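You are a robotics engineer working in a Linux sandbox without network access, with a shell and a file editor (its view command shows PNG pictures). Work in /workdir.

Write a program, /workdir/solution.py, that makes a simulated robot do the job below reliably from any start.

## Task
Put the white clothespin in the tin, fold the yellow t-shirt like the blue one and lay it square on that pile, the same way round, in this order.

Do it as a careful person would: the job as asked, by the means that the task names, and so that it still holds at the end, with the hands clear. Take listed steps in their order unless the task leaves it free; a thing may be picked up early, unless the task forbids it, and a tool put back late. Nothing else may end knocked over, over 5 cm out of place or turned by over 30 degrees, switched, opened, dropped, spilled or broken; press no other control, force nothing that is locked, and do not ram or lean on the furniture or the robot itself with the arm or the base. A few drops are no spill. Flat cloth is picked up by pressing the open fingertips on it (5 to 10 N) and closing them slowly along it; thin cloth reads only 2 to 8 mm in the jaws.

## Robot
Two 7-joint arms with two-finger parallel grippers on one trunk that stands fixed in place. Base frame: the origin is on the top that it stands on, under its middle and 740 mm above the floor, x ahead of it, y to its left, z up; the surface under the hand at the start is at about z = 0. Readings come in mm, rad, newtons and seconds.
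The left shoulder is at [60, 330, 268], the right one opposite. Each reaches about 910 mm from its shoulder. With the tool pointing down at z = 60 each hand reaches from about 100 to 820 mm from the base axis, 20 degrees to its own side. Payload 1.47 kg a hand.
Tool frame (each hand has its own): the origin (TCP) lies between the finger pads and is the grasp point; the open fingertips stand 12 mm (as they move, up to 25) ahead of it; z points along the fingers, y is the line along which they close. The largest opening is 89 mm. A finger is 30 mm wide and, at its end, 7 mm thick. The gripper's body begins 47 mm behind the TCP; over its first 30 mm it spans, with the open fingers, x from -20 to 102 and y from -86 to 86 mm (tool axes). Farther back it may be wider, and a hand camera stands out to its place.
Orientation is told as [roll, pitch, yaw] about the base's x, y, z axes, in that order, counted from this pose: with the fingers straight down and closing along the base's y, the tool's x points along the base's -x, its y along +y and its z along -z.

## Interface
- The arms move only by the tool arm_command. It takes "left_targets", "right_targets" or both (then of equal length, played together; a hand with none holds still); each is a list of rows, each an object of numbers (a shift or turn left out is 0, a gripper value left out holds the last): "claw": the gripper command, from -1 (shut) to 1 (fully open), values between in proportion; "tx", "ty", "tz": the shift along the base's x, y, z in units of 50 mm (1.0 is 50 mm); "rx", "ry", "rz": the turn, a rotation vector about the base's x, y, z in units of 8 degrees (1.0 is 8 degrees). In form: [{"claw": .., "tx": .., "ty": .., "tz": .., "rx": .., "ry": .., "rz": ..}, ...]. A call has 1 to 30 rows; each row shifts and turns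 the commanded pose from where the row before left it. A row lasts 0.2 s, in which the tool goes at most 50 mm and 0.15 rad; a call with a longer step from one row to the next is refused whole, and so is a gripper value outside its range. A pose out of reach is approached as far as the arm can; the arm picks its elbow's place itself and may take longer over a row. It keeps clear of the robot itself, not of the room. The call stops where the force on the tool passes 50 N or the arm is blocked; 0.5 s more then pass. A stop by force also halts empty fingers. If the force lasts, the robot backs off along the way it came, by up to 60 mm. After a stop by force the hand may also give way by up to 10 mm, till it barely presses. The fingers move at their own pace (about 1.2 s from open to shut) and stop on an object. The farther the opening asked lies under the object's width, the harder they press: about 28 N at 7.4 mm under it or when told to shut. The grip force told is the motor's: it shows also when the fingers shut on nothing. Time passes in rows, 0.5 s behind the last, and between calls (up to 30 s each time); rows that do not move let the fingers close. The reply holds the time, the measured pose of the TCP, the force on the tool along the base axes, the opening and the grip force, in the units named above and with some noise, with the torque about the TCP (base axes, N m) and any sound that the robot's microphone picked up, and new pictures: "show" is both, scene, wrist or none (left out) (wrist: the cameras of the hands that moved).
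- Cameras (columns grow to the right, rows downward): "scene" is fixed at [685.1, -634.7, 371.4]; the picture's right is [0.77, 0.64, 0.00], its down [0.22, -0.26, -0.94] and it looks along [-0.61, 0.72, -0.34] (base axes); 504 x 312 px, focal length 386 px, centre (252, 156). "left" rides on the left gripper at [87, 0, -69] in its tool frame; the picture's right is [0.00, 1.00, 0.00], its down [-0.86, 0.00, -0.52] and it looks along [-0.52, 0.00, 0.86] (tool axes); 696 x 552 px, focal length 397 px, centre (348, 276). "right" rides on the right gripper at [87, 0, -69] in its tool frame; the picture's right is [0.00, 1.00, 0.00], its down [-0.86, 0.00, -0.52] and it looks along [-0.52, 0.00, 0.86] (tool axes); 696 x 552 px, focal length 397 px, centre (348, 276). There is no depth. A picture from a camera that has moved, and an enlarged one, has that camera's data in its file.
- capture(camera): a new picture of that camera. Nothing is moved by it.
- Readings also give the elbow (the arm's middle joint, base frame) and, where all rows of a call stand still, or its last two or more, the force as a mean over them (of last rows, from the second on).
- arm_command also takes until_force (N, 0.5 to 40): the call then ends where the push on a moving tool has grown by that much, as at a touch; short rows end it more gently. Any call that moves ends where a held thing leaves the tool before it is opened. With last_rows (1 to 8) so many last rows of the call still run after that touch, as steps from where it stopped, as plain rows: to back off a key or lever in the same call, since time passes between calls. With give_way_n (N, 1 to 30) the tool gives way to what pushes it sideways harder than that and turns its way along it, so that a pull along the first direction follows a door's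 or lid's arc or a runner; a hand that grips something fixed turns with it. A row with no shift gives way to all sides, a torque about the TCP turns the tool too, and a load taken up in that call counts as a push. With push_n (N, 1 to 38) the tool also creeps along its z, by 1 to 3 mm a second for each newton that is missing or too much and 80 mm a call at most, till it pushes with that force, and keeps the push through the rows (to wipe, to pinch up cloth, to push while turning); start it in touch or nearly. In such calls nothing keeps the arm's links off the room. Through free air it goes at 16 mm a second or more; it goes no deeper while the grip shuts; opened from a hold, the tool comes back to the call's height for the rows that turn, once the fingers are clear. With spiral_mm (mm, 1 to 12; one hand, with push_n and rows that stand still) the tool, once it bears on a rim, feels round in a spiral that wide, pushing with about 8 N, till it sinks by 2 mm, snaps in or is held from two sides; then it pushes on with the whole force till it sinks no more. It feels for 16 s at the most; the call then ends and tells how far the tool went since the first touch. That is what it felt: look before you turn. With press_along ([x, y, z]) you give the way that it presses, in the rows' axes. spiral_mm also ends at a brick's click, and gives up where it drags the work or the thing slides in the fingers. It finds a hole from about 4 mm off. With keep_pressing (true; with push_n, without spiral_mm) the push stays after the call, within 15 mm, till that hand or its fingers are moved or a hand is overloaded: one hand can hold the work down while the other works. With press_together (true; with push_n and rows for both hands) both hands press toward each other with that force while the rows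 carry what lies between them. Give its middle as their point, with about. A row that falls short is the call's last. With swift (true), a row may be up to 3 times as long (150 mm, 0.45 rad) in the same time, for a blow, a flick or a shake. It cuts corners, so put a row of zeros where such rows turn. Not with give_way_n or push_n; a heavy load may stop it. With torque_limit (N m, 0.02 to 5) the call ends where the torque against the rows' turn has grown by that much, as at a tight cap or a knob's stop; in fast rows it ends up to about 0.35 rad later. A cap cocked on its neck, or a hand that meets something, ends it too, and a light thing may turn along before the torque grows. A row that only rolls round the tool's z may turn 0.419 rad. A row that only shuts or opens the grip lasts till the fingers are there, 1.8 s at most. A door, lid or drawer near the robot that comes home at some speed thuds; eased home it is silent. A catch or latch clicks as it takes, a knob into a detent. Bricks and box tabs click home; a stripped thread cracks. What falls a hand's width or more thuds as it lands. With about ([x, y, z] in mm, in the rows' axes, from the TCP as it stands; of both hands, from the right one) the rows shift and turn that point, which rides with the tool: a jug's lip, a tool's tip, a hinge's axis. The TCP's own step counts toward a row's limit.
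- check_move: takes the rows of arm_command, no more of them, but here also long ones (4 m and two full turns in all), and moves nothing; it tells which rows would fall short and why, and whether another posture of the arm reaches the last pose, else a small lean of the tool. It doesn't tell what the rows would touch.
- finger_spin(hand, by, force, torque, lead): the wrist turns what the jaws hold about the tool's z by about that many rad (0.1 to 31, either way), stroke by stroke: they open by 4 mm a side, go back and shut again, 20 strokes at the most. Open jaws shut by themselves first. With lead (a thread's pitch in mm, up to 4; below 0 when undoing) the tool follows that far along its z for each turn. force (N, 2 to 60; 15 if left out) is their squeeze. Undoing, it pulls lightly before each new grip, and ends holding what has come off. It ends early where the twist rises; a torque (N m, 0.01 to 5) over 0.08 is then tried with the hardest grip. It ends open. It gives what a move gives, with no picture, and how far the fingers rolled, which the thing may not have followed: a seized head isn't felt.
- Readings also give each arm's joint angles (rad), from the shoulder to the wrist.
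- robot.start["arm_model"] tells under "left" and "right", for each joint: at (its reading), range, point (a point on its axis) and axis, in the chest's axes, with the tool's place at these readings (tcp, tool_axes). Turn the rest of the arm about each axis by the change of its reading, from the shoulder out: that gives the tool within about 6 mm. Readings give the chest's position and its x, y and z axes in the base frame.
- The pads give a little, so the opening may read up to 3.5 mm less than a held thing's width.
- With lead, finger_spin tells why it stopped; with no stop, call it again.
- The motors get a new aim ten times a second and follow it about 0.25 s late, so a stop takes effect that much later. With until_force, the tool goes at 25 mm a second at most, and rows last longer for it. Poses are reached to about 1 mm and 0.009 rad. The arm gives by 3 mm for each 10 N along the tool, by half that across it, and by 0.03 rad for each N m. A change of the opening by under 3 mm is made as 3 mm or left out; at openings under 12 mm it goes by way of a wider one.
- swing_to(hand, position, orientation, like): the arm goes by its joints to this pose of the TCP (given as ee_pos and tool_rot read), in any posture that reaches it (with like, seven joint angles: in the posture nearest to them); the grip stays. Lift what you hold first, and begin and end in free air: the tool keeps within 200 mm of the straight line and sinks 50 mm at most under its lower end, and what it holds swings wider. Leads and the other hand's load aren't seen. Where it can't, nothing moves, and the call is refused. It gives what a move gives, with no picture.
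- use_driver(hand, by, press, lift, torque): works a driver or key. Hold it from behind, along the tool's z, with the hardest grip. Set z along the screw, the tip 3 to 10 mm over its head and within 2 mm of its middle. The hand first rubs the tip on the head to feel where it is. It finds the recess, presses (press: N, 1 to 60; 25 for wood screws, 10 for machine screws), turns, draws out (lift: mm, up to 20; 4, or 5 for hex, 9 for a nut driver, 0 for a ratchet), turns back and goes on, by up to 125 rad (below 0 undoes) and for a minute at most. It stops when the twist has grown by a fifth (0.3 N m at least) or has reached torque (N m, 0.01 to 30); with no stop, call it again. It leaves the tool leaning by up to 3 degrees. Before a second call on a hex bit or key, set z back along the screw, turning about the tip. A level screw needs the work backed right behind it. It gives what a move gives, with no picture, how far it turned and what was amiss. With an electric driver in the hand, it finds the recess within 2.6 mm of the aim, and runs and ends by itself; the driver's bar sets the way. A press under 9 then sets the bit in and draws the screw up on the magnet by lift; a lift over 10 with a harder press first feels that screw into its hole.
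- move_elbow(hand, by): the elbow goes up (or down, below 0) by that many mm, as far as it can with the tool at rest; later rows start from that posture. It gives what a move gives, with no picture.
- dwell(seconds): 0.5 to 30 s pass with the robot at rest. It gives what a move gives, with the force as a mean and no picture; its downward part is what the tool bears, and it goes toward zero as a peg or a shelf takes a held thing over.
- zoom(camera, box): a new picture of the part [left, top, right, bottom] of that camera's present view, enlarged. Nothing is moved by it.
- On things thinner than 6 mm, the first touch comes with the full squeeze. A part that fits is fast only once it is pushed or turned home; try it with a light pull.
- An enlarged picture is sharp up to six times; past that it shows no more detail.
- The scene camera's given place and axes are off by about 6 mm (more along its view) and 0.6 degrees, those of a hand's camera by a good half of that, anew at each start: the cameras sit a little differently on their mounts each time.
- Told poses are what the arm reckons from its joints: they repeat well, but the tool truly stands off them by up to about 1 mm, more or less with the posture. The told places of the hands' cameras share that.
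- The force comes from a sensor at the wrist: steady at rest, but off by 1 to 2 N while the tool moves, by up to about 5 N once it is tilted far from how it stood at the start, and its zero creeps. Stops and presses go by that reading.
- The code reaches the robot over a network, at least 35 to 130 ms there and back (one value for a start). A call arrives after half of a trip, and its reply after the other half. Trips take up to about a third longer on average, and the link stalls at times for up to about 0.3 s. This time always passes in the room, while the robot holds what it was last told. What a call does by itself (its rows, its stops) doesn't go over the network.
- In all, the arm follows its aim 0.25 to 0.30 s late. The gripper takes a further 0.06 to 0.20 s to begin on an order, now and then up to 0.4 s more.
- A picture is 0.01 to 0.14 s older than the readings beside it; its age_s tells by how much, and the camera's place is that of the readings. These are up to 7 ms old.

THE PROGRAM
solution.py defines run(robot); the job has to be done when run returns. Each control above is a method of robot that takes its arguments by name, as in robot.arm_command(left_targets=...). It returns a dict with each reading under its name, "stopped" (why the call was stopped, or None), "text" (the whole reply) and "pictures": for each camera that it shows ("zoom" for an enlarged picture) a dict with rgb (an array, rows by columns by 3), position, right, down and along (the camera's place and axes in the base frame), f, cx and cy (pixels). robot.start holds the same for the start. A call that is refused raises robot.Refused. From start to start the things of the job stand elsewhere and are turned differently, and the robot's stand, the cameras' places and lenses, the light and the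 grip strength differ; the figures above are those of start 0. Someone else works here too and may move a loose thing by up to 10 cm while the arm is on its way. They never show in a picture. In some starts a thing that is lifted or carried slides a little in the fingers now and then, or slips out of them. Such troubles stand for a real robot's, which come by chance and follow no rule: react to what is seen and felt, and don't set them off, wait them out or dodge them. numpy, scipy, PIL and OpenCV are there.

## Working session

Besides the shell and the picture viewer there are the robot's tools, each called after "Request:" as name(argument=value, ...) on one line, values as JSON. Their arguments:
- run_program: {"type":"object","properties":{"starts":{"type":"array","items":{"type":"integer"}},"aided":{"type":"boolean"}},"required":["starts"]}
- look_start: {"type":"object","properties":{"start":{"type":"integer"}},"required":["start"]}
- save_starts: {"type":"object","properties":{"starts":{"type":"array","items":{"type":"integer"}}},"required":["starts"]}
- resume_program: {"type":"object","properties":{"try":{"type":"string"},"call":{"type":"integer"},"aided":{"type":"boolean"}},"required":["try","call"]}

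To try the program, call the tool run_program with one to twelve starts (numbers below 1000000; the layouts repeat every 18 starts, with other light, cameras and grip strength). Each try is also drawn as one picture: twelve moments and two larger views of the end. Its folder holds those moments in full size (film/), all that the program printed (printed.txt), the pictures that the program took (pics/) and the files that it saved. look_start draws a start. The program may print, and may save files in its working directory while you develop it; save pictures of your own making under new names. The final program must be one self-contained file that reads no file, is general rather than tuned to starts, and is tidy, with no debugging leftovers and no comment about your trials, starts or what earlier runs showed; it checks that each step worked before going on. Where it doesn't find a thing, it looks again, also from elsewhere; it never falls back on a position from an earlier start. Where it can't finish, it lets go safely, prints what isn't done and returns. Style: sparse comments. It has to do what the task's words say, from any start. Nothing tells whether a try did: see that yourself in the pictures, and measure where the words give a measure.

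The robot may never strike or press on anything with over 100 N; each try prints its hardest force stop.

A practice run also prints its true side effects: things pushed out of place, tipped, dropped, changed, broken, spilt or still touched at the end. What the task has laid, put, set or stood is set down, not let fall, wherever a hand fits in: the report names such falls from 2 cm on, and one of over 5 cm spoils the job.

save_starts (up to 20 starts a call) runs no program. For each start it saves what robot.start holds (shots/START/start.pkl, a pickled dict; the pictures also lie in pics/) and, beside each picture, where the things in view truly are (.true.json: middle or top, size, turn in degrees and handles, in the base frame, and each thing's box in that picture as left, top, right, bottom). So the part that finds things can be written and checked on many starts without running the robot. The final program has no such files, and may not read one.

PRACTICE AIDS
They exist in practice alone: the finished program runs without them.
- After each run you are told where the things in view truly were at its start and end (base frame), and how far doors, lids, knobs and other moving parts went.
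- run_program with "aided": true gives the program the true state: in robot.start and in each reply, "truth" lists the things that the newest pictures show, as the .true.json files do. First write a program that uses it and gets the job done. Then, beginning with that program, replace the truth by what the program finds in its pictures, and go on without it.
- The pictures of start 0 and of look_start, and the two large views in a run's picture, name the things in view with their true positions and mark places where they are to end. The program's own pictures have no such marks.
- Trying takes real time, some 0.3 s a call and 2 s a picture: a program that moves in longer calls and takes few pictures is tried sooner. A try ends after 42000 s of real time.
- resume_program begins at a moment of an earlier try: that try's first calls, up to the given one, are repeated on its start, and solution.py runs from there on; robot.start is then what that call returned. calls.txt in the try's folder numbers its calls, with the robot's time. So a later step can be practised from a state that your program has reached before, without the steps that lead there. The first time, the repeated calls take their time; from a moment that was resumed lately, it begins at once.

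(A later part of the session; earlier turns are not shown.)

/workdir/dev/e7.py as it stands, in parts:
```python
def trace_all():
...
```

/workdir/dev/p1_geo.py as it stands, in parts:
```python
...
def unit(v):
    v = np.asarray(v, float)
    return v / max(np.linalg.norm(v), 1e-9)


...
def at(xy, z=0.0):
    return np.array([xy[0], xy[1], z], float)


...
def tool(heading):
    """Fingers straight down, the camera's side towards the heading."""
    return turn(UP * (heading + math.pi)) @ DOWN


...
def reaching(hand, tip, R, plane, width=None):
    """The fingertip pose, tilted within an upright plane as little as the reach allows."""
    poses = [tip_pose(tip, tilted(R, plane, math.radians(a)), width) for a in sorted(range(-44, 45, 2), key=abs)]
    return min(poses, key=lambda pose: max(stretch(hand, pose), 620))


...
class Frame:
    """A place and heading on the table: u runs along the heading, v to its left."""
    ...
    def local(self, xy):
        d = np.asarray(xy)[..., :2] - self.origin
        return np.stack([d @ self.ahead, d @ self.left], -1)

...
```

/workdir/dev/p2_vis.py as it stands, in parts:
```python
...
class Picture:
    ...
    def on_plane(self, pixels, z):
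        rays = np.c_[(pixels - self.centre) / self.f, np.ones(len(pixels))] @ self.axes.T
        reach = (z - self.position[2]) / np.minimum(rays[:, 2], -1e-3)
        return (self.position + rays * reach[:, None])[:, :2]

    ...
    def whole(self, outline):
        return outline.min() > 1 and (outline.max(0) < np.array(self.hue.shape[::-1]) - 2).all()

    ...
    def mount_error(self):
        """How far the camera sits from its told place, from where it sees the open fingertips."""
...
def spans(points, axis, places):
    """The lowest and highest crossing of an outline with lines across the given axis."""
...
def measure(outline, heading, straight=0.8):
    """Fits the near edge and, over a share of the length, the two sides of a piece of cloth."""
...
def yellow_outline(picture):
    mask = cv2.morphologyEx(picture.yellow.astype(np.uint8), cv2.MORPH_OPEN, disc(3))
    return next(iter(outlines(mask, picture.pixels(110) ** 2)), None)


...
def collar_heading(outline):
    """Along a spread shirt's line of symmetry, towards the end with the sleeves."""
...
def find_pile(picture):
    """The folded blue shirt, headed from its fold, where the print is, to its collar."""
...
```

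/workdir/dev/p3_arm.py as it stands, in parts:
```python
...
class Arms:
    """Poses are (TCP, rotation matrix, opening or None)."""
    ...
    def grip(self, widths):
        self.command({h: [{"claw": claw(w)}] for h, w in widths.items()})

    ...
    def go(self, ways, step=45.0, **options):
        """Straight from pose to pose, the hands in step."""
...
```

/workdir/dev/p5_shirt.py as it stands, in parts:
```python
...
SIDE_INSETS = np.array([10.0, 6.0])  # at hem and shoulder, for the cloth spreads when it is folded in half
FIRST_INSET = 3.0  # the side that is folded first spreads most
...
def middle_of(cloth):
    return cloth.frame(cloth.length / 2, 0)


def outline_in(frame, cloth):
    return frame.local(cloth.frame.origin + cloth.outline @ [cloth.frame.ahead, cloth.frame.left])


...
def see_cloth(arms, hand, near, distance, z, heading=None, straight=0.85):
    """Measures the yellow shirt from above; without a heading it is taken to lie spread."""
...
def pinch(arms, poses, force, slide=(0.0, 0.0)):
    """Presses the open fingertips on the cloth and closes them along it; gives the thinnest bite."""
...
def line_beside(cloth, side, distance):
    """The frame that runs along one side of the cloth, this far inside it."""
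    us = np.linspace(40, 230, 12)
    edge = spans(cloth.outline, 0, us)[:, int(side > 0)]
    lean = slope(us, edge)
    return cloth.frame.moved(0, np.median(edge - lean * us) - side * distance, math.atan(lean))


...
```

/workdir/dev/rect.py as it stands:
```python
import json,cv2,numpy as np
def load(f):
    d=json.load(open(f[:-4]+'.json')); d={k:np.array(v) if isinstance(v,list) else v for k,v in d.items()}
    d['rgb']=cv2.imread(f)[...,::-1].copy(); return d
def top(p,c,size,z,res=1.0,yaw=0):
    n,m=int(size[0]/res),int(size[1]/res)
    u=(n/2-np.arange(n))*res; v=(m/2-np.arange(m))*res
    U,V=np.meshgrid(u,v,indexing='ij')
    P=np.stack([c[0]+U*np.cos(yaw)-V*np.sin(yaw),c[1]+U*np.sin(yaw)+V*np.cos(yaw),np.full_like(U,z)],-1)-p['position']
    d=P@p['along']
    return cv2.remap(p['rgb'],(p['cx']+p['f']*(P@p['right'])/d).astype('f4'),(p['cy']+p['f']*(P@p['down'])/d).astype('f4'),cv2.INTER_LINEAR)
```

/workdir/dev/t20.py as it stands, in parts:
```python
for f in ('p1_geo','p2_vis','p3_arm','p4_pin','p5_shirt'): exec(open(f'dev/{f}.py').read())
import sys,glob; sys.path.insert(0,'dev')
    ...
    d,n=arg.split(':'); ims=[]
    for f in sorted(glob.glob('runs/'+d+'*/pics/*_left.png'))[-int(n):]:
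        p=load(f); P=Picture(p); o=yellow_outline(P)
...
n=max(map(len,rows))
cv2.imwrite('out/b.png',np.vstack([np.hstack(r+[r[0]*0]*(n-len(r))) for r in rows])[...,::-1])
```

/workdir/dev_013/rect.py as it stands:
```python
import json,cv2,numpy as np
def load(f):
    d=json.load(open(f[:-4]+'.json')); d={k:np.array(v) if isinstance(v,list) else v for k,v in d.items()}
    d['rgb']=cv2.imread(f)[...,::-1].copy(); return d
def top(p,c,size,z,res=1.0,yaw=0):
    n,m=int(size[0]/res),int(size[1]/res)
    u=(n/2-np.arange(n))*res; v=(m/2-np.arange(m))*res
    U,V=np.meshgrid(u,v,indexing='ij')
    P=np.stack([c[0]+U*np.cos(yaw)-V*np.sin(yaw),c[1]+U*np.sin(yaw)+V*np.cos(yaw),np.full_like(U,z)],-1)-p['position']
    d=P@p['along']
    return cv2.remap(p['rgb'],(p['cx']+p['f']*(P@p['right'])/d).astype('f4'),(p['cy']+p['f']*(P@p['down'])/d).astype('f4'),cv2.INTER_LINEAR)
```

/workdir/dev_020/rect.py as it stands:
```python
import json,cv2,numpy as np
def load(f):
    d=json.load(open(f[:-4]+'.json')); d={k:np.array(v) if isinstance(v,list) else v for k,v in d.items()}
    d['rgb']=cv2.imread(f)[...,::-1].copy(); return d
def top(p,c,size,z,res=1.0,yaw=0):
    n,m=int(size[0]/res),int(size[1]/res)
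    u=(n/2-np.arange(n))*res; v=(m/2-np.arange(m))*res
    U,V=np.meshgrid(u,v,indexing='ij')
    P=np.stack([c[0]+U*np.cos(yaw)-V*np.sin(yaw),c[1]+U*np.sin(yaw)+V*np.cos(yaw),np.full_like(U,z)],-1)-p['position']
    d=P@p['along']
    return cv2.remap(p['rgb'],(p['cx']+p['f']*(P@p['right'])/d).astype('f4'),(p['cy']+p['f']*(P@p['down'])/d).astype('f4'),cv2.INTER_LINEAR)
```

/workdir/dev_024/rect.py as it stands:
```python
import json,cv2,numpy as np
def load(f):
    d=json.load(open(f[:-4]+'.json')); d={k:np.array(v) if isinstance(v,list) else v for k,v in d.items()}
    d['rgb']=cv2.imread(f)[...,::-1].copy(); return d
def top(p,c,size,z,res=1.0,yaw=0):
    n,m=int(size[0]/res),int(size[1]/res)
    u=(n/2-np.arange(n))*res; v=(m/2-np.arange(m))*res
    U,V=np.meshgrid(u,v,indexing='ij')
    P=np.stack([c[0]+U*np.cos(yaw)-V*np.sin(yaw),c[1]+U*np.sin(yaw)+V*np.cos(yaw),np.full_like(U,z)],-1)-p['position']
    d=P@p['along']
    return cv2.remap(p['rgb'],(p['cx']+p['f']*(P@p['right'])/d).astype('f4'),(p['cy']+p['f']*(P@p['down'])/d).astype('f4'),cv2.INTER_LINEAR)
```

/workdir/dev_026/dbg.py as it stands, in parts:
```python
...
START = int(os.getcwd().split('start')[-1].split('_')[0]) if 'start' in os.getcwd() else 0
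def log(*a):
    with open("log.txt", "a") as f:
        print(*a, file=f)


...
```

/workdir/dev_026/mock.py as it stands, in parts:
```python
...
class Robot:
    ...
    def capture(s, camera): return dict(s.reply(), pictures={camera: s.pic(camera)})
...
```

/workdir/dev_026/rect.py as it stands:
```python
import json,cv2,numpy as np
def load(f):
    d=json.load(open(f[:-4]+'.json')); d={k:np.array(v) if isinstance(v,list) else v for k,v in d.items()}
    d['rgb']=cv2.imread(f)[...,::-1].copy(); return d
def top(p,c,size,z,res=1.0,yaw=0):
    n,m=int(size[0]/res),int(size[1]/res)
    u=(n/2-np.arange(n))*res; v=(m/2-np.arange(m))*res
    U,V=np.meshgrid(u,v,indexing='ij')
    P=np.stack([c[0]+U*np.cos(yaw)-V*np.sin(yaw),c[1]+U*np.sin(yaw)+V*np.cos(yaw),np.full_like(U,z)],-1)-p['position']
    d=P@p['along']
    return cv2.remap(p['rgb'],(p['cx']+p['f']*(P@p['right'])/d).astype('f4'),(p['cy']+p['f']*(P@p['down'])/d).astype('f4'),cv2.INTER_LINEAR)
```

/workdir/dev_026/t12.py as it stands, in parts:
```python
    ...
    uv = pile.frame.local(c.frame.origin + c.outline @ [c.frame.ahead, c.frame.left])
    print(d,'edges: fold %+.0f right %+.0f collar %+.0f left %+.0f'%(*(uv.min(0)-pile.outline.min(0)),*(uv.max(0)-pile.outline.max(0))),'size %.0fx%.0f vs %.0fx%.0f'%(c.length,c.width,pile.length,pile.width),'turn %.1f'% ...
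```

```bash
cd /workdir && cat dev/e7.py; cat dev/e12run.py; for s in 111 113 125; do echo == $s; grep -n -A14 "push_n" runs/023_start$s/log.txt | sed -n 1,44p | cut -c1-330; done
```

```text
def trace_all():
    import functools
    def short(x):
        if isinstance(x, Frame): return 'F(%.0f,%.0f,%.0f)' % (*x.origin, math.degrees(x.heading))
        if isinstance(x, Tin): return 'Tin(%s %.0fx%.0f lane %.0f)' % (short(x.frame), *x[1:])
        if isinstance(x, Cloth): return 'Cloth(%s %.0fx%.0f v %.0f..%.0f)' % (short(x.frame), x.length, x.width, x.outline[:, 1].min(), x.outline[:, 1].max())
        if isinstance(x, (bool, np.bool_, type(None), str)): return str(x)
        return '.'
    def wrap_fn(name):
        f = globals()[name]
        def g(*a, **k):
            r = f(*a, **k); log('  ', name, short(r)); return r
        globals()[name] = g
    for n in ('find_pin', 'find_tin', 'find_pile', 'find_blue', 'find_yellow', 'pick_pin', 'set_pin_down', 'pin_is_in_tin', 'see_cloth', 'pinch'):
        if n in globals(): wrap_fn(n)
    cmd, play, reach = Arms.command, Arms.play, Arms.can_reach
    def command(self, rows, **o):
        r = cmd(self, rows, **o); s = self.state
        log('%.1f' % s['t'], 'w%.0f' % (time.time() - T0), list(o) or '', (s['stopped'] or '')[:80], *['%s %s f=%s w=%.1f' % (h[0], self.tip(h).round().astype(int).tolist(), s[h + '_contact_force'], self.width(h)) for h in rows]); return r
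    def play2(self, paths, **o):
        r = play(self, paths, **o)
        if not r and not o: log('   SHORT', self.state['stopped'], self.state['text'][-420:].replace('\n', ' | '), [np.round(p[-1][0]).tolist() for p in paths.values()])
        return r
    Arms.command, Arms.play = command, play2
    wd = way_down
    def way_down2(arms, hand, frame, floor, held, **kw):
        n = [0]
        def cr(h, poses): n[0] += 1; return reach(arms, h, poses)
        arms.can_reach = cr
        r = wd(arms, hand, frame, floor, held, **kw); del arms.can_reach
        log('   way_down', hand, short(frame), 'checks', n[0], r and 'heading %.0f pitch %.2f roll %.2f' % (math.degrees(bearing(r[0][1][:, 0])), math.asin(r[0][1][2, 0]), math.asin(r[0][1][2, 1])))
        return r
    globals()['way_down'] = way_down2


def run(robot):
    import re
    arms = Arms(robot)
    def why(t): return ' || '.join(l for l in t.split('\n') if 'short' in l or 'blocked' in l)[:330]
    for mid, heading in (((354.5, -19), 9), ((330, -5), 4), ((415, 145), 8)):
        crease = Frame(mid, math.radians(heading)); u = 215
        for lean in (0, 0.05, 0.1):
            arms.park(*HANDS)
            arms.look_at('left', at(mid, 5), 540, crease.heading)
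            sides = {"left": 1, "right": -1}
            rot = {h: tilted(tool(crease.heading + s * math.pi / 2), -s * crease.left, lean) for h, s in sides.items()}
            def pose(h, apart, way, z, w=7): return reaching(h, at(crease(way, sides[h] * apart / 2), z), rot[h], crease.ahead, w)
            arms.swing({h: pose(h, 125, 0, 118, 68) for h in HANDS})
            for apart in (114, 110, 106, 100, 92):
                ok = arms.go({h: [pose(h, apart, 0, 20)] for h in HANDS})
                log(mid, 'lean', lean, 'apart', apart, 'arrive', ok, np.linalg.norm(arms.tip('left') - arms.tip('right')).round(1), why(arms.state['text']))
                ok = arms.go({h: [pose(h, apart, w, z) for w, z in ((100, 111), (201, 202), (85, 107), (-30, 20), (-65, 62))] for h in HANDS}, step=32)
                log('      fold', ok, why(arms.state['text']), '' if ok else [arms.tip(h).round().tolist() for h in HANDS], '' if ok else arms.state['left_joint angles'])
                if not ok:
                    arms.go({h: [pose(h, 150, 0, 60)] for h in HANDS})
                    if apart < 107: break
    log('END')
== 111
62:75.2 w459 ['push_n']  r [221, 159, 2] f=[-1.2, -1.2, 6.4] w=32.4 l [611, 195, 2] f=[-2.3, 0.7, 7.5] w=32.0
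63:78.0 w869 ['push_n']  r [222, 160, 2] f=[-0.1, -2.2, 8.4] w=4.0 l [611, 195, 2] f=[-0.7, -0.1, 7.1] w=3.6
64-   pinch .
65-81.7 w1336   r [231, 44, 6] f=[-0.1, 0.5, 3.8] w=4.0 l [624, 82, 5] f=[-0.9, 0.9, 4.0] w=3.2
66-82.9 w1388   r [231, 42, 5] f=[0.2, -0.7, 1.5] w=26.0 l [623, 81, 4] f=[-0.2, -0.7, 2.3] w=26.0
67-84.2 w1423   r [235, 10, 58] f=[-0.2, 0.0, 0.7] w=26.0 l [629, 48, 57] f=[0.0, -0.2, -0.5] w=26.0
68-85.2 w1429   r [235, 10, 129] f=[-0.1, -0.2, 0.6] w=26.0
69-89.4 w1439   r [351, -396, 306] f=[-0.1, -0.1, 0.6] w=88.8
70-90.6 w1443   l [630, 48, 130] f=[0.0, 0.2, 0.1] w=26.0
71-94.8 w1453   l [394, 208, 426] f=[0.0, -0.1, -0.3] w=88.8
72-   T {'name': 'yellow t-shirt', 'centre': [427.0, 171.0, 5.0], 'corners': [[212.0, 32.0, 14.0], [631.0, 74.0, 11.0], [516.0, 401.0, 2.0], [182.0, 278.0, 2.0]], 'top_z': 19.0, 'own_corners': [[182.0, 278.0, 2.0], [205.0, 106.0, 1.0], [533.0, 207.0, 1.0], [516.0, 401.0, 2.0]], 'lies_open': 0.78, 'neck': [629.0, 162.0, 2.0]}
73-   see_cloth Cloth(F(199,158,5) 448x252 v -128..222)
74-101.0 w1469   r [216, 196, 113] f=[0.0, -0.7, 0.4] w=32.0 l [603, 246, 114] f=[0.0, -0.3, 0.0] w=31.6
75-102.2 w1480   r [216, 196, 5] f=[0.0, -0.3, 0.3] w=32.0 l [603, 246, 5] f=[0.0, -0.4, 0.0] w=31.6
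76:103.4 w1519 ['push_n']  r [216, 197, 2] f=[-1.2, -1.8, 7.1] w=32.4 l [605, 246, 2] f=[-2.1, 0.3, 8.3] w=32.0
77:110.3 w1814 ['push_n']  r [216, 198, 2] f=[0.8, -0.3, 6.4] w=4.4 l [604, 245, 2] f=[0.0, -0.9, 5.9] w=3.6
78-   pinch .
79-113.5 w1935   r [213, 194, 5] f=[0.6, -0.5, 2.0] w=4.4 l [603, 248, 5] f=[-0.2, -0.7, 1.5] w=3.6
80-115.0 w2004   r [213, 194, 5] f=[0.0, 0.7, 3.0] w=26.4 l [603, 248, 5] f=[-0.2, 0.0, 0.9] w=25.6
81-116.2 w2052   r [209, 230, 57] f=[-0.2, -0.3, 0.1] w=26.4 l [601, 281, 57] f=[-0.1, -0.2, -0.2] w=25.6
82-117.0 w2056   r [240, 231, 58] f=[-0.1, -0.2, 0.4] w=26.4
83-118.1 w2059   r [240, 230, 130] f=[0.0, -0.3, 0.1] w=26.4
84-124.1 w2078   r [350, -396, 306] f=[0.0, -0.2, 0.1] w=88.8
85-125.2 w2082   l [601, 281, 130] f=[-0.2, 0.3, -0.5] w=25.6
86-129.1 w2094   l [400, 153, 427] f=[0.0, -0.2, -0.4] w=88.8
87-   T {'name': 'yellow t-shirt', 'centre': [429.0, 147.0, 8.0], 'corners': [[211.0, 36.0, 2.0], [626.0, 80.0, 6.0], [610.0, 255.0, 8.0], [190.0, 204.0, 6.0]], 'top_z': 26.0, 'own_corners': [[198.0, 141.0, 2.0], [205.0, 106.0, 1.0], [544.0, 179.0, 12.0], [526.0, 201.0, 6.0]], 'lies_open': 0.51, 'neck': [625.0, 170.0, 6.0]}
88-   see_cloth Cloth(F(201,120,7) 448x177 v -94..92)
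89-133.9 w2111   l [410, 206, 118] f=[0.0, -0.3, -0.2] w=68.0 r [423, 84, 119] f=[-0.1, -0.3, 0.0] w=67.6
90-135.2 w2135   l [411, 206, 7] f=[-0.2, -0.3, -0.3] w=68.0 r [423, 84, 8] f=[0.6, -0.3, 0.3] w=67.6
91:136.5 w2197 ['push_n']  l [411, 206, 0] f=[-0.3, -0.4, 2.2] w=68.0 r [424, 83, 0] f=[0.1, -0.2, 1.9] w=67.6
92:137.7 w2262 ['push_n']  l [412, 206, -1] f=[-1.4, 0.0, 5.6] w=68.4 r [424, 83, -1] f=[-0.3, -0.9, 5.7] w=68.0
93:141.2 w2445 ['push_n']  l [412, 205, 5] f=[-1.9, 0.0, 7.8] w=7.6 r [423, 86, 6] f=[-1.5, 0.2, 9.0] w=6.8
94-   pinch .
95-146.0 w2746   l [380, 204, 11] f=[1.2, -0.2, 3.9] w=7.6 r [396, 78, 11] f=[2.6, 0.0, 7.8] w=7.2
96-149.0 w2860   l [381, 204, 12] f=[-0.3, -0.2, 0.2] w=34.4 r [397, 79, 14] f=[0.4, -0.2, 0.5] w=34.8
97-150.3 w2897   l [343, 201, 59] f=[-0.2, -0.2, -0.2] w=34.4 r [355, 74, 55] f=[0.6, -0.1, 0.4] w=34.8
98-151.3 w2901   r [354, 73, 130] f=[0.2, -0.2, 0.4] w=34.8
99-156.2 w2910   r [350, -396, 305] f=[-0.1, -0.2, 0.7] w=88.4
100-157.2 w2912   l [344, 201, 131] f=[0.1, -0.7, 0.0] w=34.4
101-161.6 w2922   l [439, 147, 296] f=[-0.1, -0.3, -0.6] w=88.4
102-   T {'name': 'yellow t-shirt', 'centre': [456.0, 147.0, 11.0], 'corners': [[361.0, 58.0, 18.0], [559.0, 48.0, 13.0], [544.0, 253.0, 2.0], [346.0, 220.0, 21.0]], 'top_z': 31.0, 'own_corners': [[558.0, 189.0, 7.0], [562.0, 128.0, 9.0], [497.0, 166.0, 12.0], [486.0, 186.0, 10.0]], 'lies_open': 0.29, 'neck': [562.0, 157.0, 7.0]
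103-   see_cloth Cloth(F(357,139,3) 227x196 v -105..103)
104-   overlap_error 544.4
105-165.8 w2932   l [418, 677, 284] f=[0.1, -0.1, -0.3] w=88.4
== 113
61:74.4 w464 ['push_n']  r [218, 159, 2] f=[-0.8, -1.9, 8.1] w=32.0 l [603, 198, 2] f=[-1.8, 0.3, 7.2] w=32.5
62:77.5 w839 ['push_n']  r [219, 160, 3] f=[0.7, -0.9, 7.7] w=4.5 l [604, 197, 2] f=[-0.2, 0.2, 6.6] w=4.0
63-   pinch .
64-81.1 w1327   r [227, 43, 6] f=[0.6, 0.9, 3.8] w=4.5 l [618, 83, 5] f=[-1.0, 0.7, 3.9] w=4.0
65-82.4 w1401   r [227, 41, 5] f=[0.9, -0.6, 2.3] w=25.5 l [618, 83, 4] f=[-0.4, -1.0, 2.6] w=26.0
66-83.6 w1444   r [233, 9, 57] f=[-0.1, 0.2, 0.1] w=25.5 l [623, 50, 57] f=[0.3, 0.0, -0.3] w=26.0
67-84.8 w1448   r [233, 10, 130] f=[-0.3, -0.3, 0.4] w=25.5
68-89.5 w1460   r [349, -396, 305] f=[-0.1, 0.1, 0.4] w=88.8
69-90.7 w1463   l [624, 49, 130] f=[0.1, -0.3, 0.2] w=26.0
70-94.9 w1473   l [390, 207, 426] f=[0.3, 0.0, -0.1] w=88.8
71-   T {'name': 'yellow t-shirt', 'centre': [426.0, 168.0, 4.0], 'corners': [[213.0, 26.0, 7.0], [630.0, 72.0, 4.0], [512.0, 393.0, 4.0], [180.0, 264.0, 13.0]], 'top_z': 18.0, 'own_corners': [[180.0, 264.0, 13.0], [205.0, 107.0, 1.0], [532.0, 208.0, 3.0], [512.0, 393.0, 4.0]], 'lies_open': 0.75, 'neck': [626.0, 162.0, 2.0]}
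72-   see_cloth Cloth(F(195,147,7) 445x242 v -128..213)
73-100.9 w1492   r [212, 183, 113] f=[0.0, -0.1, 0.5] w=32.5 l [594, 242, 115] f=[0.4, -0.2, 0.1] w=32.0
74-102.3 w1508   r [212, 181, 4] f=[0.2, -0.3, 0.2] w=32.5 l [595, 242, 4] f=[0.2, -0.2, 0.2] w=32.0
75:103.6 w1546 ['push_n']  r [212, 183, 2] f=[-0.3, -1.6, 6.6] w=32.5 l [596, 242, 2] f=[-1.4, 0.1, 7.4] w=32.5
76:106.7 w1660 ['push_n']  r [213, 184, 2] f=[0.1, -0.8, 8.3] w=4.5 l [597, 241, 2] f=[0.3, 0.1, 6.4] w=3.5
77-   pinch .
78-109.9 w1810   r [209, 179, 6] f=[0.2, -1.1, 3.9] w=4.5 l [596, 242, 5] f=[-0.1, -0.9, 2.0] w=3.5
79-112.3 w1905   r [209, 180, 7] f=[0.1, 0.1, 0.5] w=26.0 l [596, 242, 4] f=[-0.1, 0.5, 2.1] w=25.5
80-113.5 w1938   r [203, 215, 55] f=[0.1, 0.1, 0.3] w=26.5 l [592, 276, 57] f=[0.1, -0.1, 0.0] w=25.5
81-114.4 w1940   r [240, 216, 54] f=[0.1, -0.1, 0.4] w=26.5
82-115.6 w1944   r [242, 216, 131] f=[-0.2, -0.2, 0.6] w=26.5
83-117.7 w1950   r [264, 196, 136] f=[0.2, -0.5, 0.6] w=88.5
84-   SHORT None grip_force: 0.0 | right_joint angles: [0.761, 0.419, 0.51, 1.745, -0.225, 1.035, 1.22] | right_elbow: [158.9, -200.1, 516.9] | right hand out of reach, approached as far as the arm can: row 2 (row 2: the arm would meet the other arm; short by 14.0 mm and 0.0 rad) | right joints allow a turn about the tool's z of
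85-118.8 w1954   l [592, 276, 131] f=[-0.1, -0.3, 0.0] w=25.5
86-122.4 w1966   l [351, 397, 305] f=[-0.1, -0.4, -0.1] w=88.8
87-127.3 w1982   r [351, -396, 306] f=[0.0, -0.2, 0.3] w=88.5
88-130.1 w1993   l [396, 143, 427] f=[-0.1, -0.3, 0.1] w=88.8
89-   T {'name': 'yellow t-shirt', 'centre': [428.0, 143.0, 8.0], 'corners': [[212.0, 35.0, 13.0], [625.0, 79.0, 3.0], [608.0, 251.0, 6.0], [193.0, 191.0, 15.0]], 'top_z': 30.0, 'own_corners': [[203.0, 120.0, 2.0], [206.0, 104.0, 2.0], [548.0, 174.0, 11.0], [529.0, 182.0, 16.0]], 'lies_open': 0.49, 'neck': [619.0, 170.0, 2.0]}
90-   see_cloth Cloth(F(198,114,7) 440x170 v -88..92)
--
93:137.7 w2091 ['push_n']  l [403, 198, 0] f=[0.1, -0.4, 1.3] w=68.0 r [418, 83, 0] f=[0.4, -0.1, 2.2] w=67.5
94:139.0 w2155 ['push_n']  l [403, 198, -2] f=[-1.5, 0.8, 7.0] w=68.8 r [418, 83, -1] f=[-0.5, -1.4, 6.8] w=68.0
95:142.4 w2378 ['push_n']  l [404, 197, 5] f=[0.3, -0.7, 6.8] w=8.0 r [418, 84, 5] f=[0.0, -0.8, 7.8] w=8.5
96-   pinch .
97-147.3 w2642   l [373, 196, 11] f=[1.7, 0.1, 6.2] w=8.0 r [389, 77, 12] f=[1.4, 0.6, 5.5] w=8.0
98-149.7 w2794   l [374, 196, 12] f=[-0.1, -0.4, 0.7] w=34.8 r [389, 77, 13] f=[0.0, -0.3, 0.6] w=34.8
99-151.0 w2825   l [334, 192, 58] f=[0.3, -0.2, -0.1] w=34.8 r [350, 72, 57] f=[-0.1, -0.4, 0.8] w=34.8
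100-152.2 w2833   r [351, 73, 131] f=[0.1, 0.0, 0.6] w=34.8
101-157.1 w2843   r [349, -396, 305] f=[0.0, -0.2, 0.8] w=88.8
102-158.1 w2845   l [335, 192, 130] f=[0.0, 0.0, 0.1] w=34.8
103-162.5 w2855   l [431, 144, 297] f=[0.1, -0.3, 0.2] w=88.8
104-   T {'name': 'yellow t-shirt', 'centre': [457.0, 145.0, 12.0], 'corners': [[363.0, 52.0, 8.0], [564.0, 51.0, 11.0], [552.0, 245.0, 26.0], [350.0, 219.0, 14.0]], 'top_z': 33.0, 'own_corners': [[549.0, 191.0, 7.0], [541.0, 138.0, 19.0], [504.0, 162.0, 14.0], [501.0, 176.0, 14.0]], 'lies_open': 0.28, 'neck': [562.0, 150.0, 3.0
105-   see_cloth Cloth(F(353,136,5) 226x188 v -103..101)
== 125
61:73.1 w439 ['push_n']  r [216, 156, 2] f=[-0.9, -2.7, 8.5] w=31.9 l [603, 196, 2] f=[-2.6, 0.7, 8.5] w=32.5
62:76.2 w794 ['push_n']  r [217, 157, 2] f=[-0.1, -0.8, 7.8] w=4.0 l [603, 196, 2] f=[-0.5, 0.4, 7.9] w=4.4
63-   pinch .
64-79.9 w1294   r [228, 39, 6] f=[0.1, 1.0, 4.6] w=4.4 l [620, 83, 5] f=[-1.2, 1.0, 3.8] w=4.0
65-82.1 w1396   r [229, 40, 6] f=[-0.1, 0.1, -0.1] w=26.0 l [618, 82, 4] f=[-0.4, -0.8, 2.2] w=25.6
66-83.4 w1436   r [230, 4, 56] f=[0.4, 0.1, -0.3] w=26.0 l [625, 49, 58] f=[-0.3, -0.2, -0.1] w=26.0
67-84.5 w1440   r [230, 4, 130] f=[0.2, -0.2, -0.2] w=26.0
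68-89.0 w1454   r [349, -396, 305] f=[0.3, -0.3, 0.0] w=88.7
69-90.1 w1458   l [625, 48, 130] f=[-0.7, -0.5, 0.3] w=26.0
70-94.1 w1468   l [390, 205, 426] f=[-0.3, -0.3, -0.2] w=88.7
71-   T {'name': 'yellow t-shirt', 'centre': [427.0, 165.0, 4.0], 'corners': [[214.0, 21.0, 7.0], [633.0, 71.0, 17.0], [511.0, 396.0, 2.0], [179.0, 264.0, 2.0]], 'top_z': 20.0, 'own_corners': [[179.0, 264.0, 2.0], [209.0, 102.0, 2.0], [531.0, 205.0, 2.0], [511.0, 396.0, 2.0]], 'lies_open': 0.77, 'neck': [629.0, 157.0, 2.0]}
72-   see_cloth Cloth(F(195,139,8) 446x251 v -130..220)
73-100.3 w1487   r [211, 178, 115] f=[0.2, -0.2, 0.2] w=31.9 l [594, 243, 113] f=[-0.3, -0.2, 0.0] w=31.9
74-101.6 w1499   r [212, 178, 4] f=[0.5, -0.1, 0.1] w=31.9 l [595, 241, 4] f=[-0.8, -0.2, 0.9] w=31.9
75:102.9 w1543 ['push_n']  r [212, 179, 2] f=[-0.4, -1.9, 8.0] w=32.5 l [595, 242, 2] f=[-2.6, -0.2, 7.6] w=31.9
76:106.0 w1683 ['push_n']  r [213, 179, 2] f=[0.9, -0.2, 6.5] w=4.0 l [596, 242, 2] f=[-0.7, -0.7, 7.9] w=4.0
77-   pinch .
78-109.3 w1837   r [208, 177, 6] f=[1.3, -1.7, 4.1] w=4.4 l [596, 244, 6] f=[-0.9, -0.8, 1.9] w=4.0
79-112.0 w1955   r [209, 177, 8] f=[0.1, 0.2, -0.1] w=26.0 l [596, 244, 4] f=[-0.7, 0.3, 2.1] w=25.6
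80-113.5 w2017   r [201, 212, 55] f=[0.0, 0.1, 0.2] w=26.0 l [592, 278, 58] f=[0.0, -0.2, 0.7] w=26.0
81-114.3 w2029   r [240, 212, 55] f=[-0.4, 0.4, -0.5] w=26.0
82-115.5 w2032   r [240, 212, 130] f=[0.0, -0.4, -0.3] w=26.0
83-121.6 w2052   r [350, -396, 305] f=[0.1, -0.3, -0.2] w=88.3
84-122.7 w2056   l [592, 278, 131] f=[-0.3, 0.1, 0.2] w=26.0
85-126.8 w2069   l [396, 142, 426] f=[-0.2, -0.3, 0.2] w=88.7
86-   T {'name': 'yellow t-shirt', 'centre': [425.0, 147.0, 8.0], 'corners': [[207.0, 47.0, 7.0], [623.0, 84.0, 17.0], [606.0, 254.0, 8.0], [190.0, 206.0, 8.0]], 'top_z': 26.0, 'own_corners': [[201.0, 128.0, 2.0], [205.0, 114.0, 2.0], [532.0, 207.0, 4.0], [509.0, 236.0, 1.0]], 'lies_open': 0.49, 'neck': [621.0, 169.0, 2.0]}
87-   see_cloth Cloth(F(193,120,5) 444x174 v -88..99)
88-131.7 w2083   l [402, 201, 118] f=[-0.2, -0.1, 0.2] w=67.6 r [413, 80, 118] f=[0.3, 0.5, -0.2] w=68.4
89-133.0 w2101   l [401, 200, 7] f=[-0.9, -0.8, 0.1] w=67.6 r [413, 79, 8] f=[0.3, -0.3, -0.5] w=68.4
90:134.3 w2159 ['push_n']  l [402, 200, 0] f=[-0.3, -0.3, 1.1] w=67.6 r [413, 79, 0] f=[-0.3, -0.5, 1.2] w=68.4
91:136.3 w2261 ['push_n']  l [402, 199, -1] f=[-1.5, 0.2, 5.5] w=68.4 r [414, 80, -2] f=[-0.5, -0.5, 5.5] w=68.4
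92:140.0 w2473 ['push_n']  l [404, 198, 5] f=[0.2, -0.7, 7.0] w=8.0 r [414, 81, 4] f=[0.3, 0.2, 5.9] w=8.4
93-   pinch .
94-144.9 w2778   l [371, 198, 11] f=[1.5, -0.4, 6.2] w=8.0 r [383, 74, 11] f=[1.6, 0.7, 5.4] w=8.4
95-147.4 w2875   l [371, 198, 12] f=[-0.4, -0.6, -0.1] w=34.8 r [383, 74, 12] f=[0.0, 0.0, 0.1] w=35.1
96-148.7 w2912   l [335, 196, 59] f=[0.3, -0.4, 0.0] w=34.8 r [346, 70, 57] f=[0.2, -0.5, -0.1] w=35.1
97-149.8 w2922   r [346, 70, 131] f=[0.1, 0.2, 0.0] w=35.1
98-154.5 w2931   r [350, -396, 305] f=[0.0, -0.1, 0.0] w=88.3
99-155.6 w2934   l [335, 196, 129] f=[0.2, -0.4, 0.0] w=34.8
100-160.0 w2944   l [429, 142, 297] f=[-0.5, 0.0, -0.4] w=88.7
101-   T {'name': 'yellow t-shirt', 'centre': [450.0, 145.0, 12.0], 'corners': [[361.0, 52.0, 23.0], [553.0, 45.0, 10.0], [545.0, 244.0, 16.0], [344.0, 220.0, 8.0]], 'top_z': 31.0, 'own_corners': [[543.0, 184.0, 7.0], [540.0, 134.0, 18.0], [500.0, 171.0, 12.0], [490.0, 198.0, 9.0]], 'lies_open': 0.28, 'neck': [558.0, 152.0, 2.0]
102-   see_cloth Cloth(F(346,133,4) 226x189 v -104..99)
103-   overlap_error 527.5
104-164.4 w2954   l [459, 657, 285] f=[-0.2, -0.3, 0.0] w=88.7
```

```bash
cd /workdir && ls runs | sed 's/_start.*//' | sort | uniq -c | tail -12; cat > dev/t21.py <<'E'
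for f in ('p1_geo','p2_vis','p3_arm','p4_pin','p5_shirt'): exec(open(f'dev/{f}.py').read())
import sys,glob; sys.path.insert(0,'dev')
from rect import load, top
ims=[]
for d in sys.argv[1:]:
    fs=sorted(glob.glob(d+'/pics/*_left.png')); seq=[]
    pile=None
    for f in fs:
        p=load(f); P=Picture(p)
        if P.position[2]<480:
            pile=pile or find_pile(P); continue
        o=yellow_outline(P)
        if o is None or not P.whole(o): continue
        seq.append((p,P,o,np.ptp(Frame((0,0),.12).local(P.on_plane(o,4))[:,1])))
    try:
        sp=[s for s in seq if s[3]>460][-1]; one=[s for s in seq if 280<s[3]<420][-1]; st=[s for s in seq if s[3]<240][-1]
    except IndexError: print(d,'-'); continue
    o=sp[1].on_plane(sp[2],3); shirt=measure(o,collar_heading(o),.5); half=pile.width/2
    first=-1 if middle_of(shirt)[1]*shirt.frame.left[1]>0 else 1
    side=first; kept=shirt.width/2; vs=half-SIDE_INSETS-FIRST_INSET
    c=measure(one[1].on_plane(one[2],5),shirt.frame.heading,.5); fr=line_beside(c,-side,kept)
    edge=side*spans(outline_in(fr,c),0,(40,shirt.length-80))[:,int(side>0)]
    v2=half-SIDE_INSETS-np.clip(.7*(edge-vs),-5,5)
    s=measure(st[1].on_plane(st[2],5),fr.heading,.85)
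    w=np.diff(spans(s.outline,0,[30,100,170,240,310,380]))[:,0]
    print(d[5:],'L%d'%(int(d.split('start')[1])%18),'first',first,'y %.0f'%middle_of(shirt)[1],'W %.0f'%shirt.width,'half %.1f'%half,'v1',vs.round(),'edge',edge.round(),'v2',v2.round(),'plan',(edge+v2).round(),'got',w.round(), 'turn %.1f'%math.degrees(s.frame.heading-fr.heading))
    im=top(st[0],middle_of(s),(480,200),5,1.0,s.frame.heading); cv2.putText(im,d[5:].replace('start',''),(3,18),0,.5,(255,255,255),1); ims.append(im)
n=8
while len(ims)>n and len(ims)%n: ims.append(ims[0]*0)
cv2.imwrite('out/b.png',np.vstack([np.hstack(ims[i:i+n]) for i in range(0,len(ims),n)])[...,::-1])
E
python3 dev/t21.py runs/027* runs/033*
```

```text
      1 022
     12 023
      1 024
     12 025
     12 026
     12 027
      1 028
      1 029
      4 030
      3 031
      1 032
     12 033
027_start216 L0 first 1 y -38 W 331 half 87.7 v1 [75. 79.] edge [69. 71.] v2 [82. 87.] plan [151. 158.] got [154. 156. 158. 158. 158. 159.] turn -1.3
027_start218 L2 first -1 y 258 W 331 half 86.3 v1 [73. 77.] edge [70. 79.] v2 [78. 79.] plan [149. 158.] got [157. 159. 162. 163. 160. 163.] turn 0.7
027_start220 L4 first 1 y -37 W 330 half 86.2 v1 [73. 77.] edge [69. 80.] v2 [79. 78.] plan [148. 158.] got [152. 157. 158. 158. 159. 161.] turn 1.9
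runs/027_start222 -
027_start223 L7 first 1 y -93 W 335 half 88.2 v1 [75. 79.] edge [67. 75.] v2 [83. 85.] plan [151. 160.] got [157. 162. 163. 163. 164. 166.] turn 0.1
027_start225 L9 first 1 y -38 W 337 half 87.0 v1 [74. 78.] edge [75. 81.] v2 [77. 79.] plan [151. 160.] got [157. 160. 161. 161. 159. 163.] turn 0.2
027_start228 L12 first 1 y -92 W 335 half 88.2 v1 [75. 79.] edge [69. 75.] v2 [83. 85.] plan [152. 160.] got [158. 162. 162. 163. 161. 165.] turn 0.1
027_start229 L13 first -1 y 66 W 336 half 87.9 v1 [75. 79.] edge [71. 74.] v2 [81. 86.] plan [152. 159.] got [161. 159. 163. 166. 167. 167.] turn 0.7
027_start230 L14 first -1 y 12 W 332 half 86.0 v1 [73. 77.] edge [70. 71.] v2 [78. 84.] plan [148. 155.] got [155. 157. 159. 161. 163. 164.] turn 1.3
027_start231 L15 first -1 y 266 W 336 half 88.1 v1 [75. 79.] edge [70. 72.] v2 [82. 87.] plan [152. 159.] got [161. 160. 164. 166. 165. 168.] turn 0.7
027_start233 L17 first -1 y 257 W 330 half 85.5 v1 [72. 76.] edge [68. 78.] v2 [79. 78.] plan [147. 156.] got [155. 155. 157. 160. 159. 161.] turn 0.1
027_start246 L12 first 1 y -88 W 332 half 86.5 v1 [74. 78.] edge [82. 85.] v2 [72. 76.] plan [154. 160.] got [154. 157. 160. 161. 164. 164.] turn -0.3
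033_start288 L0 first 1 y -42 W 333 half 87.1 v1 [74. 78.] edge [69. 77.] v2 [81. 82.] plan [150. 159.] got [155. 156. 158. 158. 156. 159.] turn 0.5
033_start289 L1 first -1 y 14 W 329 half 84.9 v1 [72. 76.] edge [66. 70.] v2 [79. 83.] plan [145. 153.] got [153. 154. 159. 163. 165. 166.] turn 0.8
033_start291 L3 first -1 y 262 W 335 half 87.1 v1 [74. 78.] edge [71. 73.] v2 [79. 85.] plan [150. 158.] got [159. 156. 161. 164. 165. 166.] turn 1.4
033_start293 L5 first -1 y 260 W 337 half 89.6 v1 [77. 81.] edge [65. 81.] v2 [85. 84.] plan [150. 164.] got [157. 155. 157. 155. 163. 170.] turn -0.3
033_start294 L6 first 1 y -36 W 332 half 85.8 v1 [73. 77.] edge [79. 83.] v2 [71. 75.] plan [151. 158.] got [157. 159. 158. 158. 158. 160.] turn -0.4
033_start295 L7 first 1 y -87 W 335 half 87.8 v1 [75. 79.] edge [70. 85.] v2 [81. 77.] plan [151. 162.] got [157. 162. 162. 162. 162. 162.] turn 1.0
033_start297 L9 first 1 y -39 W 336 half 87.8 v1 [75. 79.] edge [71. 74.] v2 [80. 85.] plan [152. 159.] got [158. 160. 162. 161. 161. 164.] turn 0.2
033_start298 L10 first -1 y 263 W 335 half 87.2 v1 [74. 78.] edge [70. 73.] v2 [80. 85.] plan [150. 158.] got [146. 153. 160. 163. 167. 164.] turn 1.1
033_start300 L12 first 1 y -88 W 336 half 87.9 v1 [75. 79.] edge [70. 82.] v2 [81. 80.] plan [151. 162.] got [162. 165. 162. 161. 162. 166.] turn 2.1
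033_start302 L14 first -1 y 16 W 333 half 86.4 v1 [73. 77.] edge [68. 70.] v2 [80. 85.] plan [148. 156.] got [156. 158. 158. 160. 161. 160.] turn 1.7
033_start304 L16 first -1 y 61 W 337 half 88.5 v1 [76. 80.] edge [68. 80.] v2 [84. 82.] plan [151. 162.] got [158. 159. 163. 166. 166. 170.] turn 0.6
033_start305 L17 first -1 y 267 W 329 half 84.8 v1 [72. 76.] edge [67. 69.] v2 [78. 84.] plan [145. 153.] got [146. 146. 154. 161. 166. 166.] turn 0.2
```

View /workdir/out/b.png

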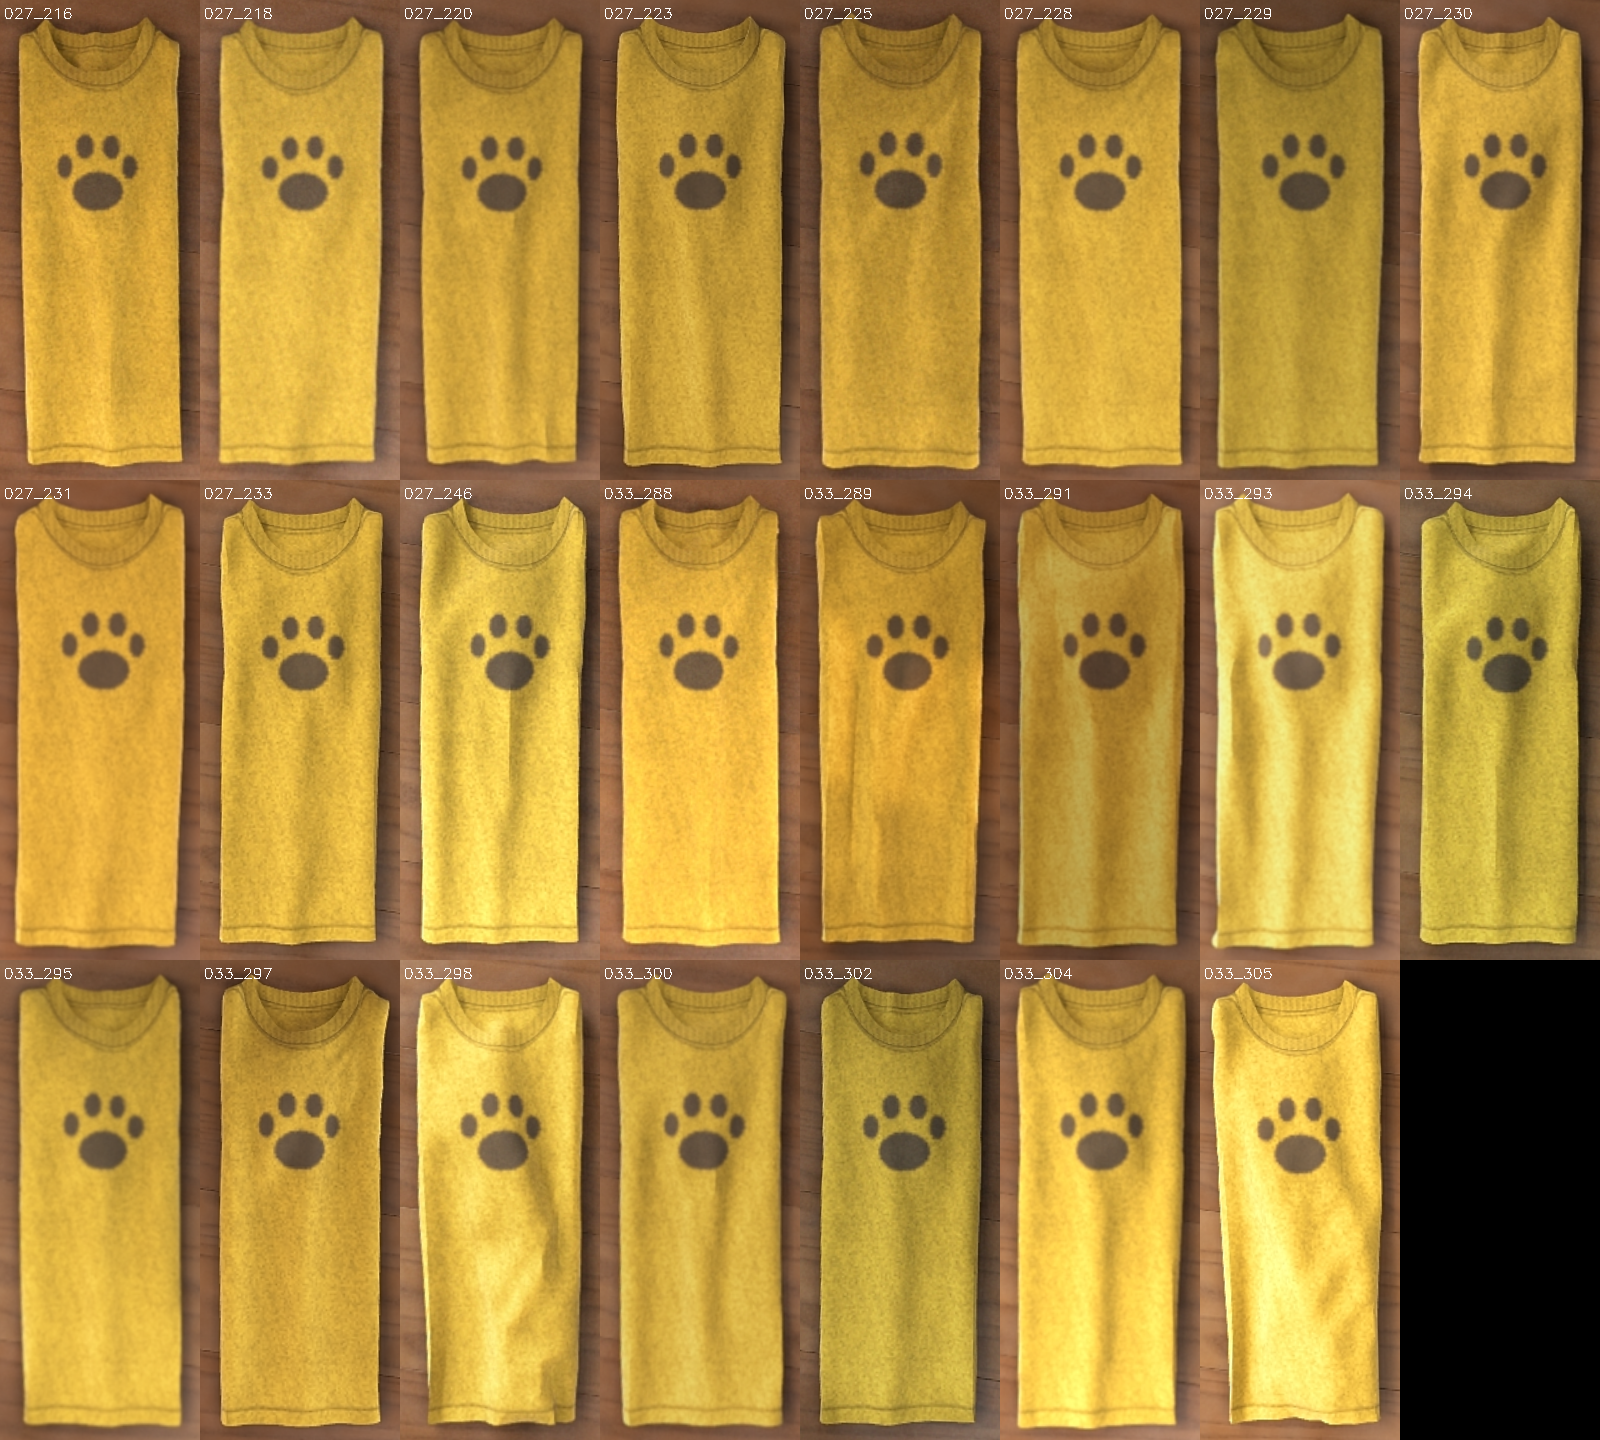

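```bash
cd /workdir && cp dev/p5_shirt.py dev/p5_030.bak && python3 - <<'E'
import sys; sys.path.insert(0,'dev')
print(open('dev/ed.py').read())
E
cat > dev/e16run.py <<'E'


def run(robot):
    trace_all()
    arms = Arms(robot)
    half, W, L = {298: (87.2, 335, 446), 305: (84.8, 329, 440), 293: (89.6, 337, 448), 291: (87.1, 335, 446)}[START]
    P = Picture(robot.start["pictures"]["left"])
    e = P.mount_error()
    if e is not None:
        arms.mount_errors["left"].append(e); P.position += P.axes @ e
    side, kept = -1, W / 2
    cloth = measure(P.on_plane(yellow_outline(P), 5), 0.12, 0.5)
    frame = line_beside(cloth, -side, kept)
    vs = half - SIDE_INSETS - FIRST_INSET
    edge = side * spans(outline_in(frame, cloth), 0, (40, L - 80))[:, int(side > 0)]
    vs = half - SIDE_INSETS - np.clip(0.7 * (edge - vs), -5, 5)
    log("plan", edge, vs, VAR)
    side = 1
    spots = {h: frame(u, side * v) for h, u, v in zip(("right", "left"), (22, L - 40), vs)}
    R, inward = tool(frame.heading), -side * frame.left
    middle = np.mean(list(spots.values()), 0)
    def pose(hand, way, z, width=0, pull=6):
        return reaching(hand, at(spots[hand] + inward * way + unit(spots[hand] - middle) * pull / 2, z), R, inward, width)
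    pinch(arms, {h: pose(h, 0, 4, 32, 0) for h in spots}, 7)
    ways = {}
    for h, height in zip(("right", "left"), VAR["heights"]):
        top = height - VAR.get("short", 13)
        ways[h] = [pose(h, 0, 15, 0, 0)] + [pose(h, *p) for p in ((top / 2, height * .55), (top, height), (top / 2, (height + 8) / 2), (0, 8))]
    if VAR.get("film"):
        for a, b in ((0, 3), (3, 4), (4, 5)):
            arms.go({h: w[a:b] for h, w in ways.items()}, step=32)
            robot.capture(camera="scene"); robot.capture(camera="right")
    else:
        arms.go(ways, step=32)
    arms.grip({h: 26 for h in spots})
    arms.go({h: [pose(h, -20, 16, 26), pose(h, -35, 58, 26)] for h in spots}, step=25)
    strip = see_cloth(arms, "left", frame(L / 2, 16), 540, 5, frame.heading, 0.85)
    log("got", np.diff(spans(strip.outline, 0, [30, 100, 170, 240, 310, 380]))[:, 0].round())
E
cat > dev/mk16.sh <<'E'
cd /workdir; echo "VAR = $1" > dev/var.py; cat dev/p1_geo.py dev/p2_vis.py dev/p3_arm.py dev/p4_pin.py dev/p5_shirt.py dev/dbg.py dev/e7.py dev/var.py dev/e16run.py > solution.py
E
sh dev/mk16.sh "dict(heights=(145,145), film=True)" && python3 -m py_compile solution.py
```

```text
def sub(f,a,b):
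    f='/workdir/dev/'+f; s=open(f).read(); assert s.count(a)==1,(f,a,s.count(a)); open(f,'w').write(s.replace(a,b))
def between(f,a,b,new):
    f='/workdir/dev/'+f; s=open(f).read(); i=s.index(a); j=s.index(b,i) if b else len(s); open(f,'w').write(s[:i]+new+s[j:])
```

Request:
resume_program(try="033_start298", call=53, aided=false)

```text
start 298: the program ran to its end; ended at 125 s after 22 calls; force stops 0; side effects: none; picture: runs/034_start298/film.png
truly, at the start (base frame, mm): white clothespin middle [348.0, 58.0, 8.0], turned -2.0 degrees; tin top [138.0, 601.0, 4.0], turned -125.0 degrees; yellow t-shirt middle [416.0, 261.0, 2.0], its own corners (two of the hem, then the upper outer ends) [[166.0, 398.0, 2.0], [207.0, 67.0, 2.0], [561.0, 24.0, 3.0], [500.0, 525.0, 3.0]], the middle of its top edge [618.0, 285.0, 2.0], 100% lying open; folded blue t-shirt middle [486.0, 644.0, 31.0], turned -74.0 degrees; drinking disc middle [375.0, -143.0, 11.0], turned -90.0 degrees; spout cup middle [235.0, -78.0, 14.0], turned -90.0 degrees; folded green t-shirt middle [485.0, 652.0, 10.0], turned -77.0 degrees; red tin middle [138.0, 601.0, 18.0], turned -125.0 degrees; pump cover middle [220.0, -152.0, 15.0], turned -90.0 degrees
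truly, at the end (base frame, mm): white clothespin middle [130.0, 604.0, 12.0], turned 54.0 degrees; tin top [138.0, 601.0, 4.0], turned -125.0 degrees; yellow t-shirt middle [435.0, 139.0, 12.0], its own corners (two of the hem, then the upper outer ends) [[213.0, 113.0, 14.0], [208.0, 116.0, 1.0], [545.0, 163.0, 12.0], [531.0, 182.0, 15.0]], the middle of its top edge [627.0, 171.0, 2.0], 46% lying open; fountain bowl middle [310.0, -350.0, 30.0], turned -90.0 degrees; fountain leaflet middle [604.0, -400.0, 133.0], turned -90.0 degrees; filter holder middle [375.0, -560.0, 11.0], turned -65.0 degrees; foam sleeve middle [225.0, -563.0, 13.0], turned -90.0 degrees; pump motor middle [225.0, -215.0, 11.0], turned -90.0 degrees; drinking disc middle [375.0, -143.0, 11.0], turned -90.0 degrees; pump cover middle [220.0, -152.0, 15.0], turned -90.0 degrees; charcoal cartridge middle [225.0, -642.0, 8.0], turned -90.0 degrees
```

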